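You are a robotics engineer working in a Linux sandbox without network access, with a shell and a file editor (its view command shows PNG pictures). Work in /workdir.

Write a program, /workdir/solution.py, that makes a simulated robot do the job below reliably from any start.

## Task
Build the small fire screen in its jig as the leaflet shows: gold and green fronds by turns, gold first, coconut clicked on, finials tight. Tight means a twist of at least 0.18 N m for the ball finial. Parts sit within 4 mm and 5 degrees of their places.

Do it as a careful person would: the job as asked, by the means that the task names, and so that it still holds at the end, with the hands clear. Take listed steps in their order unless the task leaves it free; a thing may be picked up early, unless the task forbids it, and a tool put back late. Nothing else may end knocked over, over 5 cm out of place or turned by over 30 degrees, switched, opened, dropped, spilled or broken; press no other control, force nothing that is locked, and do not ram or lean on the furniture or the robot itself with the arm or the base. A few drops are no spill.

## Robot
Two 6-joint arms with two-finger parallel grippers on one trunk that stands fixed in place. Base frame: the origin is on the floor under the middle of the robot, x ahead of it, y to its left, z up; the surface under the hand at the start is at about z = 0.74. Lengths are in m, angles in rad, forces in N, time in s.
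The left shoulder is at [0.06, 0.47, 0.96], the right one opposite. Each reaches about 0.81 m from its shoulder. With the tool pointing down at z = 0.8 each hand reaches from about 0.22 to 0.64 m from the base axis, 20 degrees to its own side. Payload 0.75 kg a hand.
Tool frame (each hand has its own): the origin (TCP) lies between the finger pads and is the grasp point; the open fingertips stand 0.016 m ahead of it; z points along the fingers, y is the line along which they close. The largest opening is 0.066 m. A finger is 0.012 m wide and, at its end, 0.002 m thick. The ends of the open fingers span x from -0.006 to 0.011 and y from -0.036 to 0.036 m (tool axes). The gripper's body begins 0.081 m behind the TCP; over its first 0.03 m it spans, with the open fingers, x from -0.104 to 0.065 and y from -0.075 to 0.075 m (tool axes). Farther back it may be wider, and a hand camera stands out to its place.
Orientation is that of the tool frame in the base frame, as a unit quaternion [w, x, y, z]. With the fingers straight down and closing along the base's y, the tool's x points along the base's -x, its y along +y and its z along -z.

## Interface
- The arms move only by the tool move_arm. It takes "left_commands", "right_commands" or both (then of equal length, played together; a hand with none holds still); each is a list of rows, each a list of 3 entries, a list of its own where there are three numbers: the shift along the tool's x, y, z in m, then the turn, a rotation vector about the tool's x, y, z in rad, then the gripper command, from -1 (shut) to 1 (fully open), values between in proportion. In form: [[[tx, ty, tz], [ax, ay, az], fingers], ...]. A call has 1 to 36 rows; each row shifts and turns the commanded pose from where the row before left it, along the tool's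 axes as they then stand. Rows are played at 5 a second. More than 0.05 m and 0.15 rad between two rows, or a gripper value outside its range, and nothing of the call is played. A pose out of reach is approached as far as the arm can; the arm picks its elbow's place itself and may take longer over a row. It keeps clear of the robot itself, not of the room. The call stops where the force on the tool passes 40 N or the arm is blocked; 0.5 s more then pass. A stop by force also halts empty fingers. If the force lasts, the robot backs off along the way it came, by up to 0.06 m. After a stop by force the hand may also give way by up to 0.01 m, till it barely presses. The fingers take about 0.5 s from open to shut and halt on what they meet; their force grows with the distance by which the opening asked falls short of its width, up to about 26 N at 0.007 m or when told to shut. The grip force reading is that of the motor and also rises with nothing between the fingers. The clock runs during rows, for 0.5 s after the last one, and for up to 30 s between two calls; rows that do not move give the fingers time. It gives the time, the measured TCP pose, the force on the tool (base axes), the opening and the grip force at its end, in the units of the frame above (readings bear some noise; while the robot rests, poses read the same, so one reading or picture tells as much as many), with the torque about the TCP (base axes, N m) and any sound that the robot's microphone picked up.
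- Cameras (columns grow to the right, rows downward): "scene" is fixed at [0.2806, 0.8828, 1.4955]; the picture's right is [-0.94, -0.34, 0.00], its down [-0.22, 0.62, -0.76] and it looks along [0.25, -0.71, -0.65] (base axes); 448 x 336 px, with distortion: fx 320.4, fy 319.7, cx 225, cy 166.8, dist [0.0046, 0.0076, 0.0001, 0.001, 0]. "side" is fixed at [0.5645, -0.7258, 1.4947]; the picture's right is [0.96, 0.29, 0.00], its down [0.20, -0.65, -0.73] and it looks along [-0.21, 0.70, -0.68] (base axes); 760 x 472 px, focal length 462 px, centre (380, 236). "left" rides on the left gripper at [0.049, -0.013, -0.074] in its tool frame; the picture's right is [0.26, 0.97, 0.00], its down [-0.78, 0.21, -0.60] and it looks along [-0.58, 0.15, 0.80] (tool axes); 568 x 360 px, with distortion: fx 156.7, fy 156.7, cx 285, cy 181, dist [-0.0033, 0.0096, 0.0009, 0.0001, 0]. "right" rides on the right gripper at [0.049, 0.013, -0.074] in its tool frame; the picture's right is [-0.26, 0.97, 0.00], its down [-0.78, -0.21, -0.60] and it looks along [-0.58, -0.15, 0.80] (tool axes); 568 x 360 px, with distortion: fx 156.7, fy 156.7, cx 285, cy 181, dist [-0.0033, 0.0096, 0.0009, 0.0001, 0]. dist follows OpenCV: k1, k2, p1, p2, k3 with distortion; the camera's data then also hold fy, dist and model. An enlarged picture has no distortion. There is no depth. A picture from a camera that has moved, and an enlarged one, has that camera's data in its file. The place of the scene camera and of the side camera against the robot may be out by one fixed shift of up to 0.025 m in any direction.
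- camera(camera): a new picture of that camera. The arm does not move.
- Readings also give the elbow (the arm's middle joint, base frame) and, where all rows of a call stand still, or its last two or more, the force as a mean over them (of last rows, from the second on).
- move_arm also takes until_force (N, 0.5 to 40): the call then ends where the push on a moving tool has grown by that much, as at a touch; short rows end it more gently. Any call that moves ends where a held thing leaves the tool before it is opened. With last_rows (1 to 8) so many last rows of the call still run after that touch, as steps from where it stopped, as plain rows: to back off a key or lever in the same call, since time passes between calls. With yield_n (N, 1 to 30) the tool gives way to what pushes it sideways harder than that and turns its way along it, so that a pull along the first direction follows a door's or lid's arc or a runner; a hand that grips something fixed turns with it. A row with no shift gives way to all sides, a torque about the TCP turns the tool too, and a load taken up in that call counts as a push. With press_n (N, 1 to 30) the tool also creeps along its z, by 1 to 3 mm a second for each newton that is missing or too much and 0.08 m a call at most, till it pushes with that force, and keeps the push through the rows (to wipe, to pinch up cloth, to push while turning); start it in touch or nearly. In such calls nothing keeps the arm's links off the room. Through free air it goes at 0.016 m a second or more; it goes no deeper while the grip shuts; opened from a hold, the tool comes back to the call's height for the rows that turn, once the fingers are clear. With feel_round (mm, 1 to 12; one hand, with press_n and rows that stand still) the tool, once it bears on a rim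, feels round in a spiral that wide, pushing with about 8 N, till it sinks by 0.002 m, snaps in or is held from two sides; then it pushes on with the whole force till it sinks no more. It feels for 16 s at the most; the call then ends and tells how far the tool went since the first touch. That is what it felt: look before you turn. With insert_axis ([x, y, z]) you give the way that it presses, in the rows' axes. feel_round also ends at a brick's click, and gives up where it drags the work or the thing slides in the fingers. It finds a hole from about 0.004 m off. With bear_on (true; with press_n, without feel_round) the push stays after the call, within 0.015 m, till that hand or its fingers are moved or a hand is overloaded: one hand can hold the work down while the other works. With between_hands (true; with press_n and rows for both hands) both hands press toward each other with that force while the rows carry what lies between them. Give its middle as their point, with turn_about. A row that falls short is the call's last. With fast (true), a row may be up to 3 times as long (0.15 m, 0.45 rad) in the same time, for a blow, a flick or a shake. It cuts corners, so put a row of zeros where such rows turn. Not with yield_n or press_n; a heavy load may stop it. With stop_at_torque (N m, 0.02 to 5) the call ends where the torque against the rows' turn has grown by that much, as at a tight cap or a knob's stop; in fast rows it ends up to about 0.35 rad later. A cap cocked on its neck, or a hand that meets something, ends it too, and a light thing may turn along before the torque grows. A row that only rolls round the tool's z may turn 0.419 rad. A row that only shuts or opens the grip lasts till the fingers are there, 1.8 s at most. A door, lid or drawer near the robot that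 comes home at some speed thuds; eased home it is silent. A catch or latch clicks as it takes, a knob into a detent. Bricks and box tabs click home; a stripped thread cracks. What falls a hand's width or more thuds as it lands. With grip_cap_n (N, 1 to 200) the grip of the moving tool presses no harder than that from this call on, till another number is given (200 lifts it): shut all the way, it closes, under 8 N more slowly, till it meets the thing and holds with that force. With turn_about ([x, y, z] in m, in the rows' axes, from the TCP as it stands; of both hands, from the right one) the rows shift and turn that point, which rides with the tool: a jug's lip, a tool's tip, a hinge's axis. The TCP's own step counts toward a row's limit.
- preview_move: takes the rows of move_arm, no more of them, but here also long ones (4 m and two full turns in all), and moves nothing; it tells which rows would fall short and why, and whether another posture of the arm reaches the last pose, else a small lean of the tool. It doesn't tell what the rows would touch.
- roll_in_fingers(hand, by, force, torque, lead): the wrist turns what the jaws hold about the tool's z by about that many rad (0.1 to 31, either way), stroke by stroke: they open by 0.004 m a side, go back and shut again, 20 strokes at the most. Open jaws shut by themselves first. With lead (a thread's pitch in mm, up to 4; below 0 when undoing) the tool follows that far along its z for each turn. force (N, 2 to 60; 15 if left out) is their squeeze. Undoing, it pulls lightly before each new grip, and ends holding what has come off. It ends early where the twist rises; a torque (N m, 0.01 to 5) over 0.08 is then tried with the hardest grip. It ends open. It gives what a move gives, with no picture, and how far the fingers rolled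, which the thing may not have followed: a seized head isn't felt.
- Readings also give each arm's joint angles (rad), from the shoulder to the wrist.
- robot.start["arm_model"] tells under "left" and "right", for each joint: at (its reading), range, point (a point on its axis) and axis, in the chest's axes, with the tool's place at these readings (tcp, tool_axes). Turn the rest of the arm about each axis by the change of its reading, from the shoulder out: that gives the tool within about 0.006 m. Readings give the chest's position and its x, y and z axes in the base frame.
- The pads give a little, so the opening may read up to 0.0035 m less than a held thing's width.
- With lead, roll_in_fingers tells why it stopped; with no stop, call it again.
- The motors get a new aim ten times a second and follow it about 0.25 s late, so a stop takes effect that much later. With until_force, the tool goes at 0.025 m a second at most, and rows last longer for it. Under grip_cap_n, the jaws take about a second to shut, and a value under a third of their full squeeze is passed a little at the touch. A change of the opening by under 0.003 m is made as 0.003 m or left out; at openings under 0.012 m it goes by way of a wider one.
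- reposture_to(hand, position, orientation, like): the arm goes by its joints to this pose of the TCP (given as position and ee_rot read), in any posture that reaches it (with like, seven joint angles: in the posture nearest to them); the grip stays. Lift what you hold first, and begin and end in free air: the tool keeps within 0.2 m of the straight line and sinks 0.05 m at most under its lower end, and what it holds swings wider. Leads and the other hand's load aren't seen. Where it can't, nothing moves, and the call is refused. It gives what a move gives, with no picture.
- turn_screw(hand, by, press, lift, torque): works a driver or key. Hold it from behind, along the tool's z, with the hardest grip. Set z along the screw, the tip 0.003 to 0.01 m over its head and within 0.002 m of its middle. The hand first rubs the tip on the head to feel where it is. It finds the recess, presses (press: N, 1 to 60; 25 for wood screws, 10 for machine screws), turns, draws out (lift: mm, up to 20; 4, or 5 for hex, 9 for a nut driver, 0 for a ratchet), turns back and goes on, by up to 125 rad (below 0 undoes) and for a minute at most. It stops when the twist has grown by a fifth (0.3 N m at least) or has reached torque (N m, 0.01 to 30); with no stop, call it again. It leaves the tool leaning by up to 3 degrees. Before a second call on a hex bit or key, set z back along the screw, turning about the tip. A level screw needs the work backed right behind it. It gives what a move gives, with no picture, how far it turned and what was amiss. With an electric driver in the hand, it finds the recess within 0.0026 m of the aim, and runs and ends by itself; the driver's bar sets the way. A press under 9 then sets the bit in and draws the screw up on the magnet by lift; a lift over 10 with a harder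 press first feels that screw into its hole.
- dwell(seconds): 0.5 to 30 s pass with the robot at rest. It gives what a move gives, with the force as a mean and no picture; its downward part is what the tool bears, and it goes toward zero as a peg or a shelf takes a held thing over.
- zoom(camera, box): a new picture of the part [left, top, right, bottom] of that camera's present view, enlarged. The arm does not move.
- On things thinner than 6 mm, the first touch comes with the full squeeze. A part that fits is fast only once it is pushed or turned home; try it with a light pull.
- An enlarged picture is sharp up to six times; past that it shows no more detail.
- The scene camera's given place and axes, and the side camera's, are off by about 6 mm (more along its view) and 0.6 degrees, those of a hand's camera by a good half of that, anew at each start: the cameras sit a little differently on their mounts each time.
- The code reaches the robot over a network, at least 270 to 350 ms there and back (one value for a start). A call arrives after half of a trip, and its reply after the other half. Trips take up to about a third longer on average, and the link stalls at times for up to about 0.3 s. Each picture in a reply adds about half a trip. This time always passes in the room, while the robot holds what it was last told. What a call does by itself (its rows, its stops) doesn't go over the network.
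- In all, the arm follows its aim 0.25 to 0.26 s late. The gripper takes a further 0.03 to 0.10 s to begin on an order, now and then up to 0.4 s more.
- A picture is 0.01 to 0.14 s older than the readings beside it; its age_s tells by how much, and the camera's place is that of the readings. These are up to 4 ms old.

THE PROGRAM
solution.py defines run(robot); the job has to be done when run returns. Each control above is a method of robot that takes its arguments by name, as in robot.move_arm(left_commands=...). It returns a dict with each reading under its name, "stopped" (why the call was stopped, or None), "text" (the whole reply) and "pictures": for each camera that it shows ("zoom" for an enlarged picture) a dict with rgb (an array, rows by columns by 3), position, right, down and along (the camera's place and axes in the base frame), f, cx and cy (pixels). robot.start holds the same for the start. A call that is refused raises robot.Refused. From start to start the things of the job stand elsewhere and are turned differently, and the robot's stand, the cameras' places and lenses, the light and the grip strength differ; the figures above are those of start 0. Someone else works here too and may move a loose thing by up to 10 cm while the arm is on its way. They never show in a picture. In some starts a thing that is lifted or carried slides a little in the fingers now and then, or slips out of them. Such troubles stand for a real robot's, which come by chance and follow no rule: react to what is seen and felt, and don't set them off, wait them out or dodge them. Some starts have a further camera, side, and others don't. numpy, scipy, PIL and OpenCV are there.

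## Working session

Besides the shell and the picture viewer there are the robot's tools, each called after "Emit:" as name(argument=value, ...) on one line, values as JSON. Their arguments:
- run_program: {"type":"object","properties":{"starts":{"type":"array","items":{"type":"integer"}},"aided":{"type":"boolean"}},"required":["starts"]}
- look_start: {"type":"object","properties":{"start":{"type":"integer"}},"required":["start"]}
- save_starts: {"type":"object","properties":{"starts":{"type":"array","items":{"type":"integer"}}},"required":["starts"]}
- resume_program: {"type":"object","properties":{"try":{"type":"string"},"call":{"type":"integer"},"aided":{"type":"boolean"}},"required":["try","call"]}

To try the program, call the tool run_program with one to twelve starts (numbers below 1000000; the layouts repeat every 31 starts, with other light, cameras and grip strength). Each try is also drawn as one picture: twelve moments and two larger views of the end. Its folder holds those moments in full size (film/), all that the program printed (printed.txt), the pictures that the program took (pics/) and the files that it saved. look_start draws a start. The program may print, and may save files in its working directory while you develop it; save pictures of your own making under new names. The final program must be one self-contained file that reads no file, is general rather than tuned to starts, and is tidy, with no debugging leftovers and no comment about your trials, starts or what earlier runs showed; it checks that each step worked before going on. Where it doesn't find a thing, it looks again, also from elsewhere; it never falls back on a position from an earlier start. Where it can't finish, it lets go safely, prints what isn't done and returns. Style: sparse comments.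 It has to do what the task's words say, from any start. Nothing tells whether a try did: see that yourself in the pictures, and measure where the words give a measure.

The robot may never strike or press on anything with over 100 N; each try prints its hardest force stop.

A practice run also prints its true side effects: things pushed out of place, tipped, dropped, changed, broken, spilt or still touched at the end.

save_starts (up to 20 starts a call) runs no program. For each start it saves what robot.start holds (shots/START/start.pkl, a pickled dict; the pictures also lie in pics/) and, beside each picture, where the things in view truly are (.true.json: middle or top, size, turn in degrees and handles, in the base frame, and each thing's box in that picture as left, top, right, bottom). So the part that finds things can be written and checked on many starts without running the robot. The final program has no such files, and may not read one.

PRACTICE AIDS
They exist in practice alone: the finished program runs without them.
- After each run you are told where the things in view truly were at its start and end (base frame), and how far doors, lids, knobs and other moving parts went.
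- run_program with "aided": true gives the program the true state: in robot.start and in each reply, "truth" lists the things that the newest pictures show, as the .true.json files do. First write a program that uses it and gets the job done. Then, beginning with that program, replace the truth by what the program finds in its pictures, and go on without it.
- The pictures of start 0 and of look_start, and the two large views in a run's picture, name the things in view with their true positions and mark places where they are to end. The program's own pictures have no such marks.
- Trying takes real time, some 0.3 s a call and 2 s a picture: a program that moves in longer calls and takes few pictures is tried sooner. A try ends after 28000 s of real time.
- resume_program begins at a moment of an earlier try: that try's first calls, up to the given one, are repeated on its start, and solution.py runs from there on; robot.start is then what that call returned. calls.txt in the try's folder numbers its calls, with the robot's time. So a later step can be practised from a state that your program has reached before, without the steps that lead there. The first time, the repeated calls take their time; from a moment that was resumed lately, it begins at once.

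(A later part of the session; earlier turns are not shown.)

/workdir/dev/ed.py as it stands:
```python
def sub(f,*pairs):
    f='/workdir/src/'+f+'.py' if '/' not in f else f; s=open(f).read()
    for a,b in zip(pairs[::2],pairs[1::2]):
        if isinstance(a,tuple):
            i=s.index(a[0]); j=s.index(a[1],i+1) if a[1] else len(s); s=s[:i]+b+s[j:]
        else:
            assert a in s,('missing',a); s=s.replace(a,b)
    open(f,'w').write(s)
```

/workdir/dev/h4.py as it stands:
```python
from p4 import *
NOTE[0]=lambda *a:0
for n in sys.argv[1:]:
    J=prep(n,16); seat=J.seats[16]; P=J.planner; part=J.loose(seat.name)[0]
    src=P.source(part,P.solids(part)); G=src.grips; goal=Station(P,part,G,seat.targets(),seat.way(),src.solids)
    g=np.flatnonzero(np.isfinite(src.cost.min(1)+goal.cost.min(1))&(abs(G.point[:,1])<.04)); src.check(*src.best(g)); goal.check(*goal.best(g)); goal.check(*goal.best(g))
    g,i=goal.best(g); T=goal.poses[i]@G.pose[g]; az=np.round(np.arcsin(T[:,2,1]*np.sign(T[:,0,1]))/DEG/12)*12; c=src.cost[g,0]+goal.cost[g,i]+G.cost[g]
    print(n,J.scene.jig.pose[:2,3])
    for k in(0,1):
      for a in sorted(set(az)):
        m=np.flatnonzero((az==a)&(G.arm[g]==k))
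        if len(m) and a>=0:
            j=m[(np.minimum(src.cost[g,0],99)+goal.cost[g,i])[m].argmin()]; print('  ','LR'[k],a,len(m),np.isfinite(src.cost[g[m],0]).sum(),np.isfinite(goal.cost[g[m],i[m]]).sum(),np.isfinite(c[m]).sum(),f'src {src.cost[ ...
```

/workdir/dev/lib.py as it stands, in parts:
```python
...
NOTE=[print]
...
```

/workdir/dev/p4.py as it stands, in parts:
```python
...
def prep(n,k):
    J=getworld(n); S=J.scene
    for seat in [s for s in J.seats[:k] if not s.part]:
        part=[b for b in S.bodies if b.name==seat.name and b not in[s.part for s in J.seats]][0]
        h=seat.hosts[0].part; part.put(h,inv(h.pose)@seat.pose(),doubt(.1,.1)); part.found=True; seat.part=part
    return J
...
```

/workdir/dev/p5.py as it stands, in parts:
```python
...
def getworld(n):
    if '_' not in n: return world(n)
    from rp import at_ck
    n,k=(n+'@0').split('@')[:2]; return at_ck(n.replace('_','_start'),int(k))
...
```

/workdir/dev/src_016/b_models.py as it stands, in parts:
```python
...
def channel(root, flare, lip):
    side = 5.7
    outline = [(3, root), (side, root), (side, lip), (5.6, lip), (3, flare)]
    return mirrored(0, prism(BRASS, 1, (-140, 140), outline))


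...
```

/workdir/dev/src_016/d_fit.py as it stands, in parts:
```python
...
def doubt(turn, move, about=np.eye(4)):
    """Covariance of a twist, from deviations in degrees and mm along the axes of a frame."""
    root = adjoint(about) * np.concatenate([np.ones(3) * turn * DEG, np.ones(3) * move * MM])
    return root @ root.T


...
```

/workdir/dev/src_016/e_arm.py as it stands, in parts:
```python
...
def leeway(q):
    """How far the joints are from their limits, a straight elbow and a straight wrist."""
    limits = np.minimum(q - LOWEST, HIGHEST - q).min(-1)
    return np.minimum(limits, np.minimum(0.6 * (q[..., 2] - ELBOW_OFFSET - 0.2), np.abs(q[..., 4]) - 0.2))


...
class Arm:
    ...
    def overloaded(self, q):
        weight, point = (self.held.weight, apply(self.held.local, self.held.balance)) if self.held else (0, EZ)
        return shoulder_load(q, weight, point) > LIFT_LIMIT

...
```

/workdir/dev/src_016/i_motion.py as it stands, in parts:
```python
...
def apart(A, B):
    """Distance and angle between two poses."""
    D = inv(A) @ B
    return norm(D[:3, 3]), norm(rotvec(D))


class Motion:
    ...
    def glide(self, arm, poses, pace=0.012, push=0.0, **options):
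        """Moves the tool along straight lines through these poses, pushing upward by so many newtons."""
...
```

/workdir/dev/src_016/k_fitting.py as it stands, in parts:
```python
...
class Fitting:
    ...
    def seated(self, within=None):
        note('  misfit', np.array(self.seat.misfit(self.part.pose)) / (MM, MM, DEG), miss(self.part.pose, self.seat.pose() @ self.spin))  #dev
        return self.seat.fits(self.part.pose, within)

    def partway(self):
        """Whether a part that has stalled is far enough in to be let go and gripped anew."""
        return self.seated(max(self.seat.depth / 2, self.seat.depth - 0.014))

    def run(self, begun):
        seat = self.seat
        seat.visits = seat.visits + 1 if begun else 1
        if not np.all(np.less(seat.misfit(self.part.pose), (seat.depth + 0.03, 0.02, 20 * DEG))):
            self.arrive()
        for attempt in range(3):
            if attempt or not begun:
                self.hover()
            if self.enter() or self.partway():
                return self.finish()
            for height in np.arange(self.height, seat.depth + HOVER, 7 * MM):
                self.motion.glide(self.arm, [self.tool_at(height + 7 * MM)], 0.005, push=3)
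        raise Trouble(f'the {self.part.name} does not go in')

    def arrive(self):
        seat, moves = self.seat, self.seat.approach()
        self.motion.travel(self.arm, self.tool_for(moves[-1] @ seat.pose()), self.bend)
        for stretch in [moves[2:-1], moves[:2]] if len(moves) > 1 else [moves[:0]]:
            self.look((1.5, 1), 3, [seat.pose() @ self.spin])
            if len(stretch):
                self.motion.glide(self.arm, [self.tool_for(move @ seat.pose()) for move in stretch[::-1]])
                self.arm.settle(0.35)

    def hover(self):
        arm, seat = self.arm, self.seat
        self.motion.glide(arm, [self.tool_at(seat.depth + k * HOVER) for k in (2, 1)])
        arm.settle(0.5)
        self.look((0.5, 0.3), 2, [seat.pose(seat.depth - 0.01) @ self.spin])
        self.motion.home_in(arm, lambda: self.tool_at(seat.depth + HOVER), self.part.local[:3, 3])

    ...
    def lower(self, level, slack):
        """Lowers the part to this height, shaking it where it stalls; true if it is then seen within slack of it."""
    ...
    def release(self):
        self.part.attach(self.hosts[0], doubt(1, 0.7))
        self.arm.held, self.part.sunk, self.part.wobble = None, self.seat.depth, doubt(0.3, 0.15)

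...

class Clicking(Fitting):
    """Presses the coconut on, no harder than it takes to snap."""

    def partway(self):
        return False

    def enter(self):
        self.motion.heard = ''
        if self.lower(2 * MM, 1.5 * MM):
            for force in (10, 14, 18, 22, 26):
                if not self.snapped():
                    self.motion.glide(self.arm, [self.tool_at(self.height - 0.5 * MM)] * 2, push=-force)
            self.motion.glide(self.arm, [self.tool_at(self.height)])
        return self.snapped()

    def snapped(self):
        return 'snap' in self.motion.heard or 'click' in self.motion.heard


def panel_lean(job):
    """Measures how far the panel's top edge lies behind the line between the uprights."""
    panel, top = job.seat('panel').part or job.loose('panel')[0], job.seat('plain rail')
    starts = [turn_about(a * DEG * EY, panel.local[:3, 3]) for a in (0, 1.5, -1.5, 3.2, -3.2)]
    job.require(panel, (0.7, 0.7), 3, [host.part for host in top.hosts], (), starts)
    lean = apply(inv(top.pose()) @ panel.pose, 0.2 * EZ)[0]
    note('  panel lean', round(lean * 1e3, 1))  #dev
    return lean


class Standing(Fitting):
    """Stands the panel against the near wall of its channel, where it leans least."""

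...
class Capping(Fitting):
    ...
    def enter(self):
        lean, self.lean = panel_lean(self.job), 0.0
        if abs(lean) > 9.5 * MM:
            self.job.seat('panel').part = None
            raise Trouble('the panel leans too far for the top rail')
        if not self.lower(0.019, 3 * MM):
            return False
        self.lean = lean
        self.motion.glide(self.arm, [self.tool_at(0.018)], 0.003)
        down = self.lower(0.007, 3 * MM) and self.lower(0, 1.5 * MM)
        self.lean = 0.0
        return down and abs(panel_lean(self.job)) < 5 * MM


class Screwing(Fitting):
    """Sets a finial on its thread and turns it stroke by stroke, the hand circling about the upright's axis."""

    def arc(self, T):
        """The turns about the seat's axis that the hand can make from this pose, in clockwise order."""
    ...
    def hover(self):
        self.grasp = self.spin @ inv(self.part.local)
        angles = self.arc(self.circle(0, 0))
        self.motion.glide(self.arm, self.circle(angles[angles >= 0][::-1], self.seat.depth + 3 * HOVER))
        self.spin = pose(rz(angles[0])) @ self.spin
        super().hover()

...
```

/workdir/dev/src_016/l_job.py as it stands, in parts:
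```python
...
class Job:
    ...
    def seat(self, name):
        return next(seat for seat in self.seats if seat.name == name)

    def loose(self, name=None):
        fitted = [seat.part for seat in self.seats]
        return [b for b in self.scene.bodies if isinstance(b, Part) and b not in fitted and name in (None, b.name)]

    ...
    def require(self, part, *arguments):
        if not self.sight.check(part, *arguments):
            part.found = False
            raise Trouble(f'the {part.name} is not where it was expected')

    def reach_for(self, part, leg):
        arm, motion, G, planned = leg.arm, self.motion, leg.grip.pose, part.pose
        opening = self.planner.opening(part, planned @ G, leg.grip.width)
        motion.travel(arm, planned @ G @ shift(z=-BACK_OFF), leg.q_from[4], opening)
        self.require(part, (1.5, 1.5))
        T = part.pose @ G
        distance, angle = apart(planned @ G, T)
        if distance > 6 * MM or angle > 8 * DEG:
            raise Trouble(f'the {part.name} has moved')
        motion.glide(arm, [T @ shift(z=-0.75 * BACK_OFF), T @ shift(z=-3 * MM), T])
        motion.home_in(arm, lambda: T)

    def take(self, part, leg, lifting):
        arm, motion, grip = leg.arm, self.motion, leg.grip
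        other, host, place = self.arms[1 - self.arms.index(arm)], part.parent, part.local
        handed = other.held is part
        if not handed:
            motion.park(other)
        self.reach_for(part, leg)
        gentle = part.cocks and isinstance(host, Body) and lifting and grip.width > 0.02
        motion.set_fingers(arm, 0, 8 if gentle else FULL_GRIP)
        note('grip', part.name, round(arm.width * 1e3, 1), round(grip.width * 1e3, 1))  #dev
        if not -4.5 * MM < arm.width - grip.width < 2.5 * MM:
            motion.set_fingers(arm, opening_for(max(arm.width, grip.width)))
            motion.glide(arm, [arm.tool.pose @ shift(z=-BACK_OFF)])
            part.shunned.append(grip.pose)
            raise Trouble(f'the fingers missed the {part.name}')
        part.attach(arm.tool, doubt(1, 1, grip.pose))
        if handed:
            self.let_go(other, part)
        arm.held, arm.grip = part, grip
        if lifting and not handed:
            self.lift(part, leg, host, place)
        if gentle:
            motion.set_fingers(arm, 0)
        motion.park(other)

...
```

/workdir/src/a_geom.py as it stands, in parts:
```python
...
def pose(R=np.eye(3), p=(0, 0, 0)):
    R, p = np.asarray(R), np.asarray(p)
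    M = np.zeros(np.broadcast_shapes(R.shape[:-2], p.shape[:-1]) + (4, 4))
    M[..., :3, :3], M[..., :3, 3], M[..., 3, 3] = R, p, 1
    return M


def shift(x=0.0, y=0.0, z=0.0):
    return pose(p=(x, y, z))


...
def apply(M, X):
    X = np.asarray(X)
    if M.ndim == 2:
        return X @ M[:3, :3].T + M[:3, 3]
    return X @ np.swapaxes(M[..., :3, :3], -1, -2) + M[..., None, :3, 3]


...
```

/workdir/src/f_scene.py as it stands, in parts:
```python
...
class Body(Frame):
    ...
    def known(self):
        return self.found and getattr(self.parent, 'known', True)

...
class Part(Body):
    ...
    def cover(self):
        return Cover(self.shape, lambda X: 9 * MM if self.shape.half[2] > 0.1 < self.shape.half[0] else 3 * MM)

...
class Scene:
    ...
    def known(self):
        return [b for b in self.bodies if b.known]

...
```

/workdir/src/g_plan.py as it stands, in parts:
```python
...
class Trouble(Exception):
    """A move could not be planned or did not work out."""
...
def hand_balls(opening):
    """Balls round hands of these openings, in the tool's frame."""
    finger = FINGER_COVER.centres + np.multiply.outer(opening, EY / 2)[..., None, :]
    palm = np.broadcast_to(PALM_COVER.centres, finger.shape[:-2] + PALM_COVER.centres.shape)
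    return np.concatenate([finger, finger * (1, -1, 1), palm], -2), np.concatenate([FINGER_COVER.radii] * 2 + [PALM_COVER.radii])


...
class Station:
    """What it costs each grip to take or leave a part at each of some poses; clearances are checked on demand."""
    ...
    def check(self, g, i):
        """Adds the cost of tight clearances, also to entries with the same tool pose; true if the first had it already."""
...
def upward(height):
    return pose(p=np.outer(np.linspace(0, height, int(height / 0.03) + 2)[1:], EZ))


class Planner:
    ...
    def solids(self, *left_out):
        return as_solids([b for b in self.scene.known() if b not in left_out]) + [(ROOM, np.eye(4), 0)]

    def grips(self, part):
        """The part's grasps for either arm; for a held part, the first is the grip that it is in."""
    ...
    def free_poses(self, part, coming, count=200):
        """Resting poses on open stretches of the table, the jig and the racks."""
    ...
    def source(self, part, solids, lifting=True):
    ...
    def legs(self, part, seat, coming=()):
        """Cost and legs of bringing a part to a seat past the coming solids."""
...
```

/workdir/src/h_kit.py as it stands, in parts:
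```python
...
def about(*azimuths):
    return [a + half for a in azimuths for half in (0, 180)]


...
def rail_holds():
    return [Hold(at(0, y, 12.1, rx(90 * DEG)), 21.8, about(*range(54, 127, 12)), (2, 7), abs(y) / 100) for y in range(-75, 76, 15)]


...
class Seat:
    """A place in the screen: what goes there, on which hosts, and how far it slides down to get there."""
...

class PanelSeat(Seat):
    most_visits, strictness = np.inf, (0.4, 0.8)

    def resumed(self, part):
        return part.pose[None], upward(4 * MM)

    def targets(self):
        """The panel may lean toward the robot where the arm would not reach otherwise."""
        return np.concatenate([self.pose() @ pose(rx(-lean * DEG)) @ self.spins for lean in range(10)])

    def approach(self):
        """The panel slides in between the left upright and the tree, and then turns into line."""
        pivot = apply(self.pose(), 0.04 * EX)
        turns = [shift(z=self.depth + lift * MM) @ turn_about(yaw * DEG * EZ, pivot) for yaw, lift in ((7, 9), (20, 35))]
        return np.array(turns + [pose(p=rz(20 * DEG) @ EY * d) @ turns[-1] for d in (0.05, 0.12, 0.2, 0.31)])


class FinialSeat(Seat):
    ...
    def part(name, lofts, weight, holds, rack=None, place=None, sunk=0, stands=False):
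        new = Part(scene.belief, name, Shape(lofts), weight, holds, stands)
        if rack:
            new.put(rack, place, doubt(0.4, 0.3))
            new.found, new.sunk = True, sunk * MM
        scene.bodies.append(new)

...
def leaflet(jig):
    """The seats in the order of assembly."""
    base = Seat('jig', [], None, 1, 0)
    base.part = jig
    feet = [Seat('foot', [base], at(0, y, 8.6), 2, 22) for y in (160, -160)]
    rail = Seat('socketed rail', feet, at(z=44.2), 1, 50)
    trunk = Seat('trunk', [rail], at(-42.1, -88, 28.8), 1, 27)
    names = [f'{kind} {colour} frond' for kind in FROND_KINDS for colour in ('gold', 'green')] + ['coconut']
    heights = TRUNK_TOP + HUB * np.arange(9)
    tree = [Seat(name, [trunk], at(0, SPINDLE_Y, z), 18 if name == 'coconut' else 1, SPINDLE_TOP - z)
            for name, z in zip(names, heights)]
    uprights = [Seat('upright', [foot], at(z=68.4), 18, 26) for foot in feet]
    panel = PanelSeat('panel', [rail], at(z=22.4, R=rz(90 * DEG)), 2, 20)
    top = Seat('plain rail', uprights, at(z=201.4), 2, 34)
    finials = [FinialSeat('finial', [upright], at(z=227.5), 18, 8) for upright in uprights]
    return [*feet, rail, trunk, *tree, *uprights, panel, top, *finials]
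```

```bash
cd /workdir; for f in runs/01[456]_*/log.txt; do grep -A3 "\] grip plain rail\|\] grip socketed rail" $f | grep "look" | head -3 | sed "s/^/$(echo $f | cut -d/ -f2) /" | cut -c1-130; done; cd dev; python h4.py 32 35 33 41 2>&1 | cut -c1-150
```

```text
015_start44 [271 373s c47] look socketed rail ['left', 'side'] [-0.1  0.7 -0. ]mm [3.1 2.3 0.3]deg socketed :0.96/2724 rail rack:0
015_start45 [126 201s c23] look socketed rail ['left', 'right'] [ 1.5 -1.1  0.8]mm [-0.3  0.3 -0.2]deg socketed :0.95/2918 rail ra
015_start46 [143 255s c28] look socketed rail ['right', 'left'] [-1.5  1.6 -5.7]mm [ 2.1 -0.6 -1.8]deg socketed :0.26/3185 rail ra
015_start46 [145 255s c28] look socketed rail ['right', 'left', 'side', 'scene'] [ 2.   2.3 -2.9]mm [ 4.1  5.2 -1. ]deg socketed :
015_start46 [838 1391s c142] look plain rail ['left', 'scene'] [ 0.4 -0.2  0.5]mm [-0.   0.3  0. ]deg plain rai:0.95/1680 rail rac
015_start47 [182 267s c25] look socketed rail ['left', 'right'] [-0.4  0.5  0.4]mm [ 0.  -0.2  0.1]deg socketed :0.86/2718 rail ra
015_start47 [653 1068s c68] look plain rail ['left', 'scene'] [ 0.5  0.2 -0.1]mm [-0.   0.5  0.1]deg plain rai:0.83/1157 rail rack
015_start48 [185 254s c27] look socketed rail ['left', 'right'] [-1.6  0.1  0.8]mm [0.4 0.1 0.1]deg socketed :0.72/3420 rail rack:
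015_start49 [117 179s c20] look socketed rail ['left', 'side'] [ 0.3 -0.7  0.5]mm [-0.3 -0.2  0.1]deg socketed :0.94/4188 rail rac
015_start50 [160 219s c22] look socketed rail ['left', 'right'] [ 2.1 -0.5  0.7]mm [-0.  -0.3  0.2]deg socketed :0.81/3059 rail ra
015_start51 [129 223s c24] look socketed rail ['left', 'right'] [ 0.   0.5 -0.7]mm [-0.2  0.6  0.1]deg socketed :0.81/3255 rail ra
015_start51 [662 1051s c77] look plain rail ['left', 'scene'] [-0.8 -2.7 -1. ]mm [ 0.5  2.1 -0.1]deg plain rai:0.95/1055 rail rack
015_start52 [138 237s c22] look socketed rail ['left', 'right'] [-0.8 -0.8  1.1]mm [-0.1  0.   0.1]deg socketed :0.78/3296 rail ra
015_start53 [111 177s c18] look socketed rail ['left', 'right'] [ 0.2 -0.7  1.6]mm [0.4 0.3 0.4]deg socketed :0.83/3294 rail rack:
015_start53 [647 1023s c71] look plain rail ['left', 'right'] [-0.  -2.5  0.7]mm [-0.7 -0.  -0.2]deg plain rai:0.90/1932 rail rack
016_start46 [142 236s c36] look socketed rail ['left', 'right'] [-2.3 -0.1  0.3]mm [1.5 1.7 0.1]deg socketed :0.87/3337 rail rack:
016_start46 [367 614s c77] look plain rail ['left', 'right'] [ 0.  -2.3  0.7]mm [-0.5 -0.1 -0. ]deg plain rai:0.91/1916 rail rack:
016_start48 [140 246s c40] look socketed rail ['left', 'right'] [0.2 0.4 0.9]mm [0.4 0.3 0.2]deg socketed :0.76/3435 rail rack:0.9
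016_start54 [192 363s c55] look socketed rail ['left', 'right'] [-0.1 -0.1  0.9]mm [-0.1 -0.6  0.1]deg socketed :0.76/3669 rail ra
016_start55 [134 231s c38] look socketed rail ['left', 'side'] [ 0.7  0.  -2.2]mm [ 0.3 -1.9  0.4]deg socketed :0.91/2703 rail rac
016_start56 [147 274s c51] look socketed rail ['left', 'side'] [ 0.2 -0.4  0.6]mm [ 0.2  0.4 -0. ]deg socketed :0.91/3239 rail rac
016_start57 [154 297s c52] look socketed rail ['left', 'right'] [ 0.8  0.  -1.5]mm [-0.7  0.6  0. ]deg socketed :0.90/3178 rail ra
016_start58 [162 279s c42] look socketed rail ['left', 'right'] [-0.5 -0.1  0.5]mm [-0.   0.3  0. ]deg socketed :0.84/3120 rail ra
016_start58 [744 1256s c113] look plain rail ['left', 'right'] [ 0.4 -1.2  1. ]mm [-0.2  0.4 -0. ]deg plain rai:0.94/1920 rail rac
016_start59 [165 220s c34] look socketed rail ['left', 'right'] [ 1.  -1.   0.3]mm [-0.2  0.1  0. ]deg socketed :0.87/3023 rail ra
016_start60 [140 262s c43] look socketed rail ['left', 'right'] [ 0.  -0.6  0.9]mm [-0.1  0.1 -0. ]deg socketed :0.86/3300 rail ra
016_start60 [1631 2095s c239] look plain rail ['left', 'scene'] [ 2.1  0.6 -0.5]mm [-0.1 -8.7  0.1]deg plain rai:0.95/1514 rail ra
016_start61 [135 225s c33] look socketed rail ['left', 'right'] [ 0.8 -0.2  0.8]mm [ 0.1  0.1 -0.1]deg socketed :0.85/3075 rail ra
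016_start63 [112 185s c29] look socketed rail ['side', 'left'] [ 0.3  1.  -1.6]mm [1.2 1.2 0.1]deg socketed :0.95/3893 rail rack:0
016_start72 [143 255s c41] look socketed rail ['left', 'right'] [ 0.2 -1.1  0.9]mm [0.  0.2 0. ]deg socketed :0.82/3185 rail rack:
32 [0.59 0.02]
   L -0.0 1 0 0 0 src inf goal inf [-0.   -0.98 -0.21] [-0.42  0.93  0.68 -1.34  1.18  1.5 ] 11.6
   L 12.0 6 0 0 0 src inf goal inf [ 0.06 -0.95 -0.3 ] [-0.47  0.92  0.65 -1.19  1.09  1.59] 11.7
   L 24.0 31 0 0 0 src inf goal inf [ 0.12 -0.95 -0.28] [-0.52  0.92  0.67 -1.2   0.97  1.78] 11.8
   L 36.0 79 0 0 0 src inf goal inf [ 0.34 -0.81 -0.48] [-0.62  0.85  0.69 -0.72  0.77 -1.56] 11.8
   R 12.0 1 0 0 0 src inf goal inf [ 0.07  0.95 -0.3 ] [ 0.47  0.92  0.64  1.19  1.09 -1.6 ] 11.7
   R 24.0 13 0 0 0 src inf goal inf [ 0.13  0.95 -0.28] [ 0.49  0.86  0.77  1.24  0.99 -1.88] 11.6
   R 36.0 61 0 0 0 src inf goal inf [ 0.18  0.95 -0.25] [ 0.5   0.81  0.89  1.33  0.91 -2.18] 11.4
35 [0.59 0.05]
   L -0.0 18 0 0 0 src inf goal inf [-0.02 -0.98 -0.21] [-0.44  0.93  0.69 -1.34  1.14  1.52] 11.6
   L 12.0 43 0 0 0 src inf goal inf [ 0.05 -0.95 -0.3 ] [-0.46  0.87  0.74 -1.22  1.05  1.65] 11.5
   L 24.0 84 3 1 1 src 6.8 goal 5.3 [ 0.29 -0.67 -0.68] [-0.5   0.61  0.95 -0.56  0.95  1.42] 10.6
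   L 36.0 124 0 0 0 src inf goal inf [ 0.42 -0.68 -0.6 ] [-0.62  0.67  0.92 -0.46  0.71 -1.72] 11.1
33 [0.54 0.01]
   L -0.0 31 0 0 0 src inf goal inf [ 0.   -0.95 -0.31] [-0.56  0.86  0.76 -1.23  1.05  1.41] 11.5
   L 12.0 62 1 1 1 src 7.3 goal 6.6 [ 0.16 -0.67 -0.73] [-0.58  0.69  0.78 -0.55  1.16  1.15] 10.8
   L 24.0 68 0 0 0 src inf goal inf [ 0.27 -0.74 -0.61] [-0.67  0.73  0.82 -0.58  0.87 -1.85] 11.2
   L 36.0 158 0 0 0 src inf goal inf [ 0.51 -0.5  -0.7 ] [-0.8   0.72  0.78  0.02  0.88 -2.22] 11.2
   R -0.0 20 0 0 0 src inf goal inf [-0.    0.95 -0.31] [ 0.51  0.78  0.92  1.23  1.1  -1.52] 11.1
   R 12.0 39 0 0 0 src inf goal inf [ 0.06  0.95 -0.3 ] [ 0.52  0.72  1.02  1.26  1.01 -1.78] 10.9
   R 24.0 65 0 0 0 src inf goal inf [ 0.12  0.95 -0.28] [ 0.54  0.68  1.12  1.33  0.92 -2.05] 10.7
   R 36.0 130 0 0 0 src inf goal inf [ 0.18  0.95 -0.25] [ 0.55  0.64  1.2   1.42  0.85 -2.34] 10.6
41 [0.58 0.11]
   L -0.0 36 0 0 0 src inf goal inf [ 0.01 -0.95 -0.31] [-0.35  0.82  0.82 -1.28  1.21  1.53] 11.2
   L 12.0 84 6 5 5 src 2.5 goal 5.4 [ 0.16 -0.67 -0.73] [-0.39  0.68  0.8  -0.65  1.23  1.33] 10.7
   L 24.0 98 8 4 4 src 6.3 goal 5.1 [ 0.31 -0.67 -0.68] [-0.39  0.51  1.12 -0.68  0.96  1.57] 10.0
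   L 36.0 174 0 0 0 src inf goal inf [ 0.58 -0.2  -0.79] [-0.69  0.68  0.78  0.22  1.06 -2.25] 10.8
```

```bash
cd /workdir/src; cat > /tmp/e1.py <<'EOF'
from ed import sub
sub('h_kit',('def rail_holds','def trunk_holds'),'''def rail_holds(low, high):
    """Round the bar, the more aslant the shallower so as to miss the channel, or across bar and channel."""
    slants = [(4, (2,)), (12, (2, 7)), (24, (7, 10)), (30, (9, 11)), (36, (11, 12.5))]
    holds = []
    for y in range(-60, 61, 15):
        holds += [Hold(at(0, y, 12.1, rx(90 * DEG)), 21.8, about(90 - a, 90 + a), depths, a / 24) for a, depths in slants]
        holds.append(Hold(at(0, y, (low + high) / 2, rx(90 * DEG)), high - low, (0, 180), (6,), 5))
    return holds


''',"4.2, rail_holds()","4.2, rail_holds(1.2, 43.1)","3.1, rail_holds()","3.1, rail_holds(-11, 23)")
EOF
PYTHONPATH=../dev python /tmp/e1.py; cd ../dev; sed -i 's#/DEG/12)\*12#/DEG/6)*6#' h4.py;  python h4.py 32 35 33 41 2>&1 | cut -c1-150 | grep -v "inf goal inf"; for w in 32 35 33 41 31; do python p5.py $w plain | grep "plan\|lean\|sim" | cut -c1-170 | awk '!/lean/||n++<3'; done
```

```text
32 [0.59 0.02]
   L 30.0 64 4 4 4 src 3.4 goal 5.4 [ 0.37 -0.67 -0.64] [-0.61  0.74  0.75 -0.43  0.91  1.29] 11.3
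   L 36.0 86 6 5 5 src 3.2 goal 4.5 [ 0.44 -0.67 -0.6 ] [-0.62  0.66  0.9  -0.43  0.76  1.38] 11.0
   R 36.0 65 6 2 2 src 5.5 goal 5.5 [ 0.48  0.59 -0.65] [0.66 0.7  0.8  0.22 0.83 1.93] 11.2
35 [0.59 0.05]
   L 24.0 84 6 3 3 src 3.8 goal 5.3 [ 0.29 -0.67 -0.68] [-0.52  0.64  0.9  -0.54  0.96  1.38] 10.7
   L 30.0 90 12 8 8 src 2.8 goal 4.2 [ 0.36 -0.68 -0.64] [-0.53  0.58  1.03 -0.55  0.81  1.47] 10.5
   L 36.0 126 39 16 16 src 2.8 goal 4.1 [ 0.42 -0.68 -0.6 ] [-0.55  0.52  1.15 -0.57  0.68  1.58] 10.3
33 [0.54 0.01]
   L 12.0 62 1 1 1 src 7.3 goal 6.6 [ 0.16 -0.67 -0.73] [-0.58  0.69  0.78 -0.55  1.16  1.15] 10.8
   L 30.0 90 0 8 0 src inf goal 4.5 [ 0.46 -0.41 -0.79] [-0.73  0.58  0.93  0.    1.   -2.2 ] 10.4
   L 36.0 160 0 23 0 src inf goal 3.9 [ 0.48 -0.59 -0.65] [-0.67  0.46  1.22 -0.27  0.65 -1.9 ] 9.9
   R 30.0 76 0 2 0 src inf goal 5.5 [ 0.46  0.41 -0.79] [ 0.77  0.68  0.76 -0.08  1.09  2.24] 10.8
   R 36.0 133 0 12 0 src inf goal 4.1 [ 0.51  0.5  -0.7 ] [ 0.76  0.56  1.03 -0.03  0.8   2.15] 10.4
41 [0.58 0.11]
   L 12.0 84 6 5 5 src 2.5 goal 5.4 [ 0.16 -0.67 -0.73] [-0.39  0.68  0.8  -0.65  1.23  1.33] 10.7
   L 24.0 98 16 9 9 src 3.0 goal 5.0 [ 0.31 -0.67 -0.68] [-0.42  0.53  1.08 -0.66  0.96  1.53] 10.1
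   L 30.0 113 31 15 14 src 2.6 goal 4.1 [ 0.38 -0.67 -0.64] [-0.43  0.48  1.2  -0.68  0.82  1.64] 9.9
   L 36.0 176 84 20 20 src 2.1 goal 4.1 [ 0.44 -0.67 -0.6 ] [-0.44  0.43  1.3  -0.73  0.7   1.76] 9.7
plan plain rail [9.29] ['fit left at [0, 15, 12] tilt 54>52 lee 0.08 0.31 q4 0.4 0.8']
  panel lean 0.0
  panel lean 0.0
32 [0.59 0.02]  sim 67 cpu 1
plan plain rail [8.32] ['fit left at [0, 15, 12] tilt 50>50 lee 0.21 0.38 q4 0.4 0.8']
  panel lean 0.0
  panel lean 0.0
35 [0.59 0.05]  sim 68 cpu 2
plan plain rail [14.56] ['fit left at [0, 30, 12] tilt 44>42 lee 0.09 0.23 q4 0.3 1.2']
  panel lean -0.0
  panel lean -0.0
33 [0.54 0.01]  sim 54 cpu 3
plan plain rail [7.77] ['fit left at [0, 15, 12] tilt 52>54 lee 0.25 0.50 q4 0.6 0.7']
  panel lean -0.0
  panel lean -0.0
41 [0.58 0.11]  sim 68 cpu 2
plan plain rail [6.23] ['fit left at [0, -15, 12] tilt 36>36 lee 0.22 0.29 q4 1.8 1.3']
  panel lean 0.0
  panel lean 0.0
31 [0.54 0.12]  sim 59 cpu 3
```

```bash
cd /workdir/dev; ls -d ../runs/01[3-6]_* | xargs -n1 basename | tr '\n' ' '; cat > all.sh <<'EOF'
A="31 32 33 34 35 36 37 38 39 40 41 42 014_43 015_44 015_45 016_46"
B="015_47 016_48 015_49 015_50 015_51 015_52 015_53 016_54 016_55 016_56 016_57 016_58 016_59 016_60 016_61"
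export A B
EOF
cat > pl.py <<'EOF'
"first plan for seats: pl.py seat[,seat] worlds"
from p4 import *
for n in sys.argv[2:]:
  for k in map(int,sys.argv[1].split(',')):
    try:
        NOTE[0]=lambda *a:0; J=prep(n,k); seat=J.seats[k]; NOTE[0]=lambda *a:print(n,J.scene.jig.pose[:2,3],*a[1:],flush=True)
        J.planner.legs(J.loose(seat.name)[0],seat)
    except Exception as e: print(n,repr(e))
EOF
. ./all.sh; (python pl.py 16 $A > /tmp/o1 & python pl.py 16 $B > /tmp/o2; wait; cat /tmp/o1 /tmp/o2 | cut -c1-190)
```

```text
013_start43 014_start43 015_start44 015_start45 015_start46 015_start47 015_start48 015_start49 015_start50 015_start51 015_start52 015_start53 016_start46 016_start48 016_start54 016_start55 016_start56 016_start57 016_start58 016_start59 016_start60 016_start61 016_start63 016_start72 31 [0.54 0.12] plain rail [6.23] ['fit left at [0, -15, 12] tilt 36>36 lee 0.22 0.29 q4 1.8 1.3']
32 [0.59 0.02] plain rail [9.29] ['fit left at [0, 15, 12] tilt 54>52 lee 0.08 0.31 q4 0.4 0.8']
33 [0.54 0.01] plain rail [14.56] ['fit left at [0, 30, 12] tilt 44>42 lee 0.09 0.23 q4 0.3 1.2']
34 [0.53 0.1 ] plain rail [6.01] ['fit left at [0, -15, 12] tilt 36>37 lee 0.24 0.30 q4 1.7 1.3']
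35 [0.59 0.05] plain rail [8.32] ['fit left at [0, 15, 12] tilt 50>50 lee 0.21 0.38 q4 0.4 0.8']
36 [0.54 0.11] plain rail [6.03] ['fit left at [0, -15, 12] tilt 38>35 lee 0.27 0.27 q4 1.7 1.4']
37 [0.54 0.12] plain rail [6.2] ['fit left at [0, 15, 12] tilt 36>35 lee 0.22 0.29 q4 0.4 1.3']
38 [0.54 0.16] plain rail [3.16] ['fit left at [0, 0, 12] tilt 37>40 lee 0.33 0.30 q4 0.5 1.4']
39 [0.54 0.11] plain rail [5.68] ['fit left at [0, -15, 12] tilt 35>37 lee 0.27 0.21 q4 1.6 1.5']
40 [0.54 0.22] plain rail [2.94] ['fit left at [0, 0, 12] tilt 36>35 lee 0.39 0.34 q4 0.6 1.5']
41 [0.58 0.11] plain rail [7.77] ['fit left at [0, 15, 12] tilt 52>54 lee 0.25 0.50 q4 0.6 0.7']
42 [0.54 0.11] plain rail [5.77] ['fit left at [0, -15, 12] tilt 36>36 lee 0.26 0.31 q4 1.7 1.3']
014_43 IndexError('list index out of range')
015_44 [0.54 0.16] plain rail [3.48] ['fit left at [0, 0, 12] tilt 36>35 lee 0.36 0.26 q4 0.6 1.5']
015_45 [0.58 0.06] plain rail [8.32] ['fit left at [0, 15, 12] tilt 52>50 lee 0.22 0.44 q4 0.5 0.7']
016_46 [0.53 0.06] plain rail [8.77] ['fit left at [0, 15, 12] tilt 44>45 lee 0.17 0.37 q4 0.4 1.1']
015_47 [0.55 0.23] plain rail [2.95] ['fit left at [0, 0, 12] tilt 37>34 lee 0.47 0.32 q4 0.7 1.6']
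016_48 [0.54 0.11] plain rail [6.45] ['fit left at [0, 15, 12] tilt 38>35 lee 0.20 0.28 q4 0.4 1.4']
015_49 [0.55 0.1 ] plain rail [6.37] ['fit left at [0, -15, 12] tilt 38>38 lee 0.22 0.29 q4 1.8 1.4']
015_50 [0.53 0.12] plain rail [6.09] ['fit left at [0, -15, 12] tilt 37>35 lee 0.22 0.31 q4 1.8 1.3']
015_51 [0.53 0.12] plain rail [6.14] ['fit left at [0, -15, 12] tilt 37>36 lee 0.22 0.31 q4 1.8 1.3']
015_52 [0.58 0.12] plain rail [7.58] ['fit left at [0, 15, 12] tilt 48>50 lee 0.31 0.49 q4 0.5 0.8']
015_53 [0.53 0.06] plain rail [8.32] ['fit left at [0, 15, 12] tilt 43>43 lee 0.18 0.36 q4 0.4 1.1']
016_54 [0.54 0.06] plain rail [8.34] ['fit left at [0, 15, 12] tilt 44>45 lee 0.17 0.37 q4 0.4 1.1']
016_55 [0.54 0.17] plain rail [4.01] ['fit left at [0, 0, 12] tilt 36>34 lee 0.34 0.23 q4 0.5 1.5']
016_56 [0.58 0.12] plain rail [7.86] ['fit left at [0, 15, 12] tilt 52>52 lee 0.30 0.49 q4 0.6 0.7']
016_57 [0.54 0.01] plain rail [11.35] ['fit left at [0, 15, 12] tilt 45>45 lee 0.09 0.22 q4 -0.3 1.1']
016_58 [0.54 0.12] plain rail [5.98] ['fit left at [0, -15, 12] tilt 37>38 lee 0.24 0.30 q4 1.8 1.4']
016_59 [0.59 0.11] plain rail [7.72] ['fit left at [0, 15, 12] tilt 46>49 lee 0.28 0.49 q4 0.5 0.8']
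016_60 [0.54 0.07] plain rail [8.25] ['fit left at [0, 15, 12] tilt 43>45 lee 0.18 0.37 q4 0.4 1.1']
016_61 [0.54 0.11] plain rail [5.82] ['fit left at [0, -15, 12] tilt 37>36 lee 0.30 0.28 q4 1.7 1.4']
```

```bash
cd /workdir/src; cat > /tmp/e1.py <<'EOF'
from ed import sub
sub('k_fitting',("        for attempt in range(3):","    def arrive"),'''        try:
            self.insert(begun)
        except Trouble:
            if not (self.arm.held and self.engaged()):
                self.withdraw()
                raise
        self.finish()

    def insert(self, begun):
        for attempt in range(3):
            if attempt or not begun:
                self.hover()
            if self.enter() or self.partway():
                return
            self.withdraw()
        raise Trouble(f'the {self.part.name} does not go in')

    def withdraw(self):
        for height in np.arange(self.height, self.seat.depth + HOVER, 7 * MM) if self.arm.held else ():
            self.motion.glide(self.arm, [self.tool_at(height + 7 * MM)], 0.005, push=3)

''',
"    def partway(self):\n        \"\"\"Whether","    def engaged(self):\n        \"\"\"Whether the part would stay on its host if let go.\"\"\"\n        return self.seated(self.seat.depth - 9 * MM)\n\n    def partway(self):\n        \"\"\"Whether",
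("class Clicking","def panel_lean"),'''class Clicking(Fitting):
    """Presses the coconut on, no harder than it takes to snap."""

    def __init__(self, job, seat, leg):
        super().__init__(job, seat, leg)
        self.hosts += [s.part for s in job.seats if 'frond' in s.name][-3:]

    def engaged(self):
        return 'snap' in self.motion.heard or 'click' in self.motion.heard

    def partway(self):
        return False

    def arrive(self):
        self.motion.heard = ''
        super().arrive()

    def enter(self):
        if not self.engaged() and self.lower(2 * MM, 1.5 * MM):
            for force in (10, 14, 18, 22, 26):
                if not self.engaged():
                    self.motion.glide(self.arm, [self.tool_at(self.height - 0.5 * MM)] * 2, push=-force)
            self.motion.glide(self.arm, [self.tool_at(self.height)])
        return self.engaged()

    def release(self):
        super().release()
        self.part.put(self.hosts[0], self.seat.offset, doubt(0.5, 0.5))


''',
"""    def partway(self):
        return False

    def tool_at(self, height):
        swerve""","""    def partway(self):
        return self.height > 0.016 and self.engaged()

    def tool_at(self, height):
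        swerve""",
"""        return down and abs(panel_lean(self.job)) < 5 * MM
""","""        return down and abs(panel_lean(self.job)) < 5 * MM

    def finish(self):
        super().finish()
        if abs(panel_lean(self.job)) > 5 * MM:
            raise Trouble('the top rail has missed the panel')
""",
"self.seat.depth, doubt(0.3, 0.15)","self.seat.depth, doubt(2 if self.part.cocks else 0.3, 0.15)")
sub('l_job',"""        if not self.sight.check(part, *arguments):
            part.found = False
""","""        part.found = self.sight.check(part, *arguments)
        if not part.found:
""",
"""T @ shift(z=-3 * MM), T])
""","""T @ shift(z=-3 * MM), T])
        if apart(arm.tool.pose, T)[0] > 6 * MM + 2 * self.planner.daring:
            self.back_out(part, leg, f'the hand is blocked at the {part.name}')
""",
"""    def take(self""","""    def back_out(self, part, leg, reason):
        self.motion.glide(leg.arm, [leg.arm.tool.pose @ shift(z=-BACK_OFF)])
        part.shunned.append(leg.grip.pose)
        raise Trouble(reason)

    def take(self""",
"""            motion.glide(arm, [arm.tool.pose @ shift(z=-BACK_OFF)])
            part.shunned.append(grip.pose)
            raise Trouble(f'the fingers missed the {part.name}')
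""","""            self.back_out(part, leg, f'the fingers missed the {part.name}')
""")
sub('h_kit','class PanelSeat','''class CoconutSeat(Seat):
    most_visits, strictness = np.inf, (0.4, 0.4)


class PanelSeat''',
("    names = [f'{kind}","    uprights = ["),'''    names = [f'{kind} {colour} frond' for kind in FROND_KINDS for colour in ('gold', 'green')]
    *heights, crown = TRUNK_TOP + HUB * np.arange(9)
    fronds = [Seat(name, [trunk], at(0, SPINDLE_Y, z), 1, SPINDLE_TOP - z) for name, z in zip(names, heights)]
    coconut = CoconutSeat('coconut', [trunk], at(0, SPINDLE_Y, crown), 18, SPINDLE_TOP - crown)
''',"trunk, *tree, *uprights","trunk, *fronds, coconut, *uprights")
EOF
PYTHONPATH=../dev python /tmp/e1.py; cd ..; grep -n "TROUBLE\|plan trunk\|aside\|=====\|\] --" runs/016_start57/log.txt | head -50 | cut -c1-230; ls runs/016_start57/ck_* | xargs -n1 basename | sort -t_ -k2 -n | tr '\n' ' '; cat dev/rp.py | head -30
```

```text
26:[37 52s c17] ===== survey call 37
27:[37 52s c21] aside trunk ['lay down left at [0, 8, 40] tilt 34>30 lee 0.09 0.22 q4 0.3 0.4'] [array([0.3 , 0.51, 0.75])]
35:[46 70s c29] TROUBLE no clear path for the left arm
36:[47 79s c29] --  call 47
37:[47 79s c30] aside trunk [] []
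38:[47 79s c30] TROUBLE no grip moves the trunk aside
39:[47 79s c30] --  call 47
40:[47 79s c31] aside trunk ['lay down left at [0, 8, 40] tilt 34>33 lee 0.22 0.12 q4 0.4 -1.3'] [array([0.42, 0.56, 0.75])]
42:[49 92s c32] TROUBLE a move was refused: it found no way there; nothing moved
43:[49 92s c32] --  call 49
44:[49 92s c33] aside trunk [] []
45:[49 92s c33] TROUBLE no grip moves the trunk aside
46:[49 92s c33] --  call 49
47:[49 92s c34] aside trunk [] []
48:[49 92s c34] TROUBLE no grip moves the trunk aside
49:[49 92s c34] --  call 49
50:[49 92s c35] aside trunk [] []
51:[49 92s c35] TROUBLE no grip moves the trunk aside
52:[49 92s c35] --  call 49
53:[49 92s c35] aside trunk [] []
54:[49 92s c35] TROUBLE no grip moves the trunk aside
55:[49 92s c35] --  call 49
56:[49 92s c36] aside trunk [] []
57:[49 92s c36] TROUBLE no grip moves the trunk aside
58:[49 92s c36] --  call 49
59:[49 92s c37] aside trunk [] []
60:[49 92s c37] TROUBLE no grip moves the trunk aside
61:[49 92s c37] --  call 49
62:[49 92s c38] aside trunk ['lay down left at [0, 8, 40] tilt 180>32 lee -0.24 0.27 q4 0.0 0.5'] [array([0.5 , 0.4 , 0.75])]
68:[59 117s c38] --  call 59
69:[59 117s c38] --  call 59
104:[99 200s c47] ===== foot call 99
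120:[119 238s c49] --  call 119
144:[145 277s c51] ===== foot call 145
181:[175 322s c53] ===== socketed rail call 175
182:[175 322s c55] plan trunk [11.45   inf] ['hand over left at [0, 17, 60] tilt 9>81 lee 0.40 0.57 q4 1.1 1.5', 'fit right at [0, 30, 125] tilt 46>38 lee 0.38 0.49 q4 0.6 1.0']
217:[214 388s c56] ===== trunk call 214
246:[244 437s c58] ===== drooping gold frond call 244
277:[277 486s c61] ===== drooping green frond call 277
321:[311 536s c62] ===== arching gold frond call 311
348:[340 580s c64] ===== arching green frond call 340
359:[351 599s c68] TROUBLE the left arm cannot follow a straight line
360:[352 603s c68] --  call 352
367:[358 616s c71] TROUBLE the rising gold frond has moved
368:[359 620s c71] --  call 359
378:[369 645s c73] TROUBLE a move was stopped: the rising gold frond slipped out
379:[369 645s c73] --  call 369
386:[381 652s c78] TROUBLE no grip brings the rising gold frond to its place
387:[382 664s c78] --  call 382
389:[382 664s c82] TROUBLE no grip brings the rising gold frond to its place
ck_37_51.5.pkl ck_47_79.2.pkl ck_49_92.1.pkl ck_59_116.9.pkl ck_99_200.3.pkl ck_119_237.6.pkl ck_145_276.9.pkl ck_175_321.9.pkl ck_214_388.0.pkl ck_244_437.0.pkl ck_277_485.6.pkl ck_311_536.4.pkl ck_340_580.3.pkl ck_352_602.7.pkl ck_359_619.8.pkl ck_369_645.2.pkl ck_382_664.1.pkl "offline state from a run's checkpoint"
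from lib import *
from p1 import Fake
def at_ck(run,k=0):
    f=sorted(glob.glob(f'/workdir/runs/{run}/ck_*.pkl'),key=lambda f:int(f.split('_')[-2]))[k]; d=pickle.load(open(f,'rb'))
    r=Fake(run); r.start=d['start']
    for p in r.start['pictures'].values(): p['rgb']=np.zeros(p['shape'],np.uint8)
    J=Job(r); restore(J,d['snap']); J.cs={c['n']:c for c in r.cs}; return J
def view_of(J,n,move=True):
    c=J.cs[n]; cam=c['kw']['camera']
    if move:
        for a in J.arms: a.read(c['last']); a.pictured=True
    p=dict(c['r']['pictures']['zoom']); p['rgb']=np.ascontiguousarray(cv2.imread(c['file'])[:,:,::-1])
    v=View(p,cam,J.sight.frame(cam),J.sight.robot_solids()); v.cast=J.sight.lenses[cam].cast; return v
def body(J,name,k=0): return [b for b in J.scene.bodies if b.name==name][k]
```

```bash
cd /workdir; sed -n '27,42p;349,362p' runs/016_start57/log.txt | cut -c1-200; cd dev; cat > /tmp/t.py <<'EOF'
from p4 import *
J=getworld('016_57@1'); P=J.planner; arm=J.arms[0]; part=arm.held; NOTE[0]=print
print(arm.q,leeway(arm.q),arm.overloaded(arm.q),part.pose[:3])
names=[b.name for b in J.scene.known() if b is not part]+['room']
X,r=hand_balls(arm.width); T=arm.tool.pose
for s,n in zip(P.solids(part),names):
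    g=gap([s],apply(T,X)[None],r,.02)[0],gap([s],apply(part.pose,part.cover.centres)[None],part.cover.radii,.02)[0]
    if min(g)<.02: print(n,np.round(np.array(g)*1e3,1))
coming=J.coming(J.seats[:3]); S=P.free_poses(part,coming,10000); print(len(S),np.unique(S[:,2,:3].round(1),axis=0,return_counts=True))
print(np.histogram2d(S[:,0,3],S[:,1,3],[np.arange(.2,.8,.1),np.arange(-.6,.7,.1)])[0].astype(int))
src=P.source(part,P.solids(part)); st=Station(P,part,src.grips[:1],S,upward(.025),src.solids); i=np.flatnonzero(np.isfinite(st.cost[0])); print(len(i)); st.check(0*i,i); print(st.cost[0,i])
EOF
PYTHONPATH=. python /tmp/t.py
```

```text
[37 52s c21] aside trunk ['lay down left at [0, 8, 40] tilt 34>30 lee 0.09 0.22 q4 0.3 0.4'] [array([0.3 , 0.51, 0.75])]
[38 60s c21] travel left 3 20 [ 1.8  2.8 -1.4]mm [ 0.4 -0.2  0.1]deg [-0.63  0.55  1.8   0.77  0.32 -0.56]
[40 60s c21] look trunk ['left', 'side'] [ 0.1 -0.4 -0.6]mm [ 0.2 -0.  -0.1]deg trunk:0.96/2034 jig:0.87/2737 gold rack:0.94/2071 f:0.76/420 f:0.99/272
[41 63s c21]   glide 0.0 [1.6 0.7 0.4]mm [ 0.1 -0.3  0.1]deg [-5.   2.9  5.4] [0.06 0.13 0.02] 
[42 64s c21]   glide 0.0 [1.3 0.4 0.5]mm [ 0.  -0.2 -0.2]deg [ 3.3 -2.3 -1. ] [0.07 0.05 0.06] 
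[43 66s c21] grip trunk 20.2 21.2
[44 70s c21]   glide 0 [ 0.5  1.  -2.8]mm [0.4 0.5 0.1]deg [-0.3 -0.1 -3.8] [-0.02  0.01 -0.03] 
[46 70s c22] look trunk ['left', 'side'] [0.9 0.5 0.3]mm [ 1.5 -0.7 -0.5]deg trunk:0.96/2131 gold rack:0.97/1485 jig:0.94/2101 f:0.96/452 f:0.98/216
[46 70s c29] TROUBLE no clear path for the left arm
[47 79s c29] --  call 47
[47 79s c30] aside trunk [] []
[47 79s c30] TROUBLE no grip moves the trunk aside
[47 79s c30] --  call 47
[47 79s c31] aside trunk ['lay down left at [0, 8, 40] tilt 34>33 lee 0.22 0.12 q4 0.4 -1.3'] [array([0.42, 0.56, 0.75])]
[49 92s c32] REFUSED reposture_to it found no way there; nothing moved
[49 92s c32] TROUBLE a move was refused: it found no way there; nothing moved
[340 580s c67] plan rising gold frond [27.08 21.28] ['hand over left at [0, 0, 7] tilt 14>84 lee 0.45 0.61 q4 1.3 1.6', 'fit right at [-7, 42, 16] tilt 102>92 lee 0.48 0.47 q4 1.5 1.2']
[341 587s c68] travel right 2 16 [0.5 1.  0.6]mm [0.3 0.1 0.3]deg [ 0.01 -0.95  2.32  0.64  1.22 -0.76]
[342 592s c68] travel left 2 16 [0.1 0.4 1.5]mm [-0.2 -0.1  0.2]deg [-0.55  0.73  1.21  0.06  1.43  0.47]
[344 592s c68] look rising gold frond ['left', 'side'] [0.5 0.8 1.1]mm [0.  0.3 0.2]deg rising go:0.79/2277 gold rack:0.97/2533 f:0.91/232 f:0.68/200
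[345 595s c68]   glide 0.0 [ 0.8  0.5 -0.1]mm [-0.1 -0.1  0. ]deg [ 0.5 -0.6  1.8] [0.04 0.07 0.01] 
[346 597s c68] grip rising gold frond 20.2 20.8
[347 599s c68]   glide 2 [-0.6 -1.4  2.5]mm [-0.1 -0.2 -0.2]deg [-0.5  0.1 -3.1] [-0.06 -0.06  0.01] 
[349 599s c68] look rising gold frond ['left', 'side'] [ 0.4 -1.1 -0.9]mm [-11.9  -2.6   2.7]deg rising go:0.57/2513 gold rack:0.89/2556 f:0.88/416 f:0.76/264
[351 599s c68] look rising gold frond ['left', 'side', 'right', 'scene'] [ 0.4 -0.6 -0.4]mm [-8.5 -2.2  0.6]deg rising go:0.44/2737 gold rack:0.89/4660 f:0.91/516 f:0.83/396
[351 599s c68] look rising gold frond ['left', 'side', 'right', 'scene'] [ 1.7 -2.1  0. ]mm [-30.  -14.9   0.3]deg rising go:0.85/2589 gold rack:0.90/4628 f:0.93/516 f:0.83/404
[351 599s c68] TROUBLE the left arm cannot follow a straight line
[352 603s c68] --  call 352
[352 603s c70] plan rising gold frond [19.06] ['hand over left at [1, -2, 8] tilt 16>44 lee 0.48 0.56 q4 1.4 0.8', 'fit right at [-7, 42, 16] tilt 76>92 lee 0.66 0.47 q4 1.0 1.2']
[353 609s c70] travel left 2 17 [-1.1 -1.3  0.2]mm [ 0.1 -0.  -0.1]deg [-0.9   0.17  1.45  0.06  0.77 -1.3 ]Traceback (most recent call last):
  File "/tmp/t.py", line 1, in <module>
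    from p4 import *
  File "/workdir/dev/p4.py", line 2, in <module>
    from p5 import *
  File "/workdir/dev/p5.py", line 2, in <module>
    from p1 import *
  File "/workdir/dev/p1.py", line 2, in <module>
    from lib import *
  File "/workdir/dev/lib.py", line 7, in <module>
    for _f in sorted(glob.glob('/workdir/src/[a-y]_*.py')): exec(compile(open(_f).read(),_f,'exec'))
                                                            ~~~~^^^^^^^^^^^^^^^^^^^^^^^^^^^^^^^^^^^^
  File "/workdir/src/a_geom.py", line 7, in <module>
    import cv2
ModuleNotFoundError: No module named 'cv2'
```

```bash
cd /workdir/dev; grep -n "def restore" -A16 lib.py dbg.py | cut -c1-220; cp /tmp/t.py t.py
```

```text
dbg.py:23:def restore(J,d):
dbg.py-24-    S=J.scene; S.belief.restore(d['belief']); ob=lambda i:None if i is None else S.ground if i in('ground','tool') else S.bodies[i]
dbg.py-25-    for b,(p,b.found,b.sunk,b.wobble) in zip(S.bodies,d['bodies']): b.parent=ob(p)
dbg.py-26-    J.jig_clear=d.get('clear',any(d['seats']))
dbg.py-27-    for s,i in zip(J.seats,d['seats']): s.part=ob(i)
dbg.py-28-    for c,l in J.sight.lenses.items(): l.cast=d['casts'][c]
dbg.py-29-    for a,(v,h) in zip(J.arms,d['arms']):
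dbg.py-30-        a.__dict__.update(v); a.held=ob(h); setq(a,a.q)
dbg.py-31-def setq(a,q):
dbg.py-32-    a.q=q; a.read({a.name+'_joint angles':np.insert(q*a.signs,2,0),a.name+'_position':arm_links(q)[2][:3,3]+a.shoulder,a.name+'_grip_width':a.width})
dbg.py-33-def track(paths,reply):
dbg.py-34-    import inspect
dbg.py-35-    with open('track.pkl','ab') as f:
dbg.py-36-        for a,p in paths.items(): pickle.dump(dict(arm=a.name,want=p[-1],q=a.q,sense=a.sense,push=a.push.copy(),held=a.held and a.held.name,F=reply[a.name+'_wrist_force'],T=reply[a.name+'_wrist_torque'],by=[sys
dbg.py-37-def sounds(reply): return ' '.join(l for l in reply['text'].split('\n') if not re.match('left|right|chest|time_s|stops so|$',l) and 'picture' not in l)[:110]
```

```bash
cd /workdir/dev; sed -i "30a\\        if 'grip' in v and not hasattr(a.grip,'firm'): a.grip.firm=True" dbg.py; python t.py
```

```text
Traceback (most recent call last):
  File "/workdir/dev/t.py", line 2, in <module>
    J=getworld('016_57@1'); P=J.planner; arm=J.arms[0]; part=arm.held; NOTE[0]=print
  File "/workdir/dev/p5.py", line 7, in getworld
    n,k=(n+'@0').split('@')[:2]; return at_ck(n.replace('_','_start'),int(k))
                                        ~~~~~^^^^^^^^^^^^^^^^^^^^^^^^^^^^^^^^
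  File "/workdir/dev/rp.py", line 8, in at_ck
    J=Job(r); restore(J,d['snap']); J.cs={c['n']:c for c in r.cs}; return J
              ~~~~~~~^^^^^^^^^^^^^
  File "<string>", line 31, in restore
AttributeError: 'NoneType' object has no attribute 'firm' and no __dict__ for setting new attributes
```

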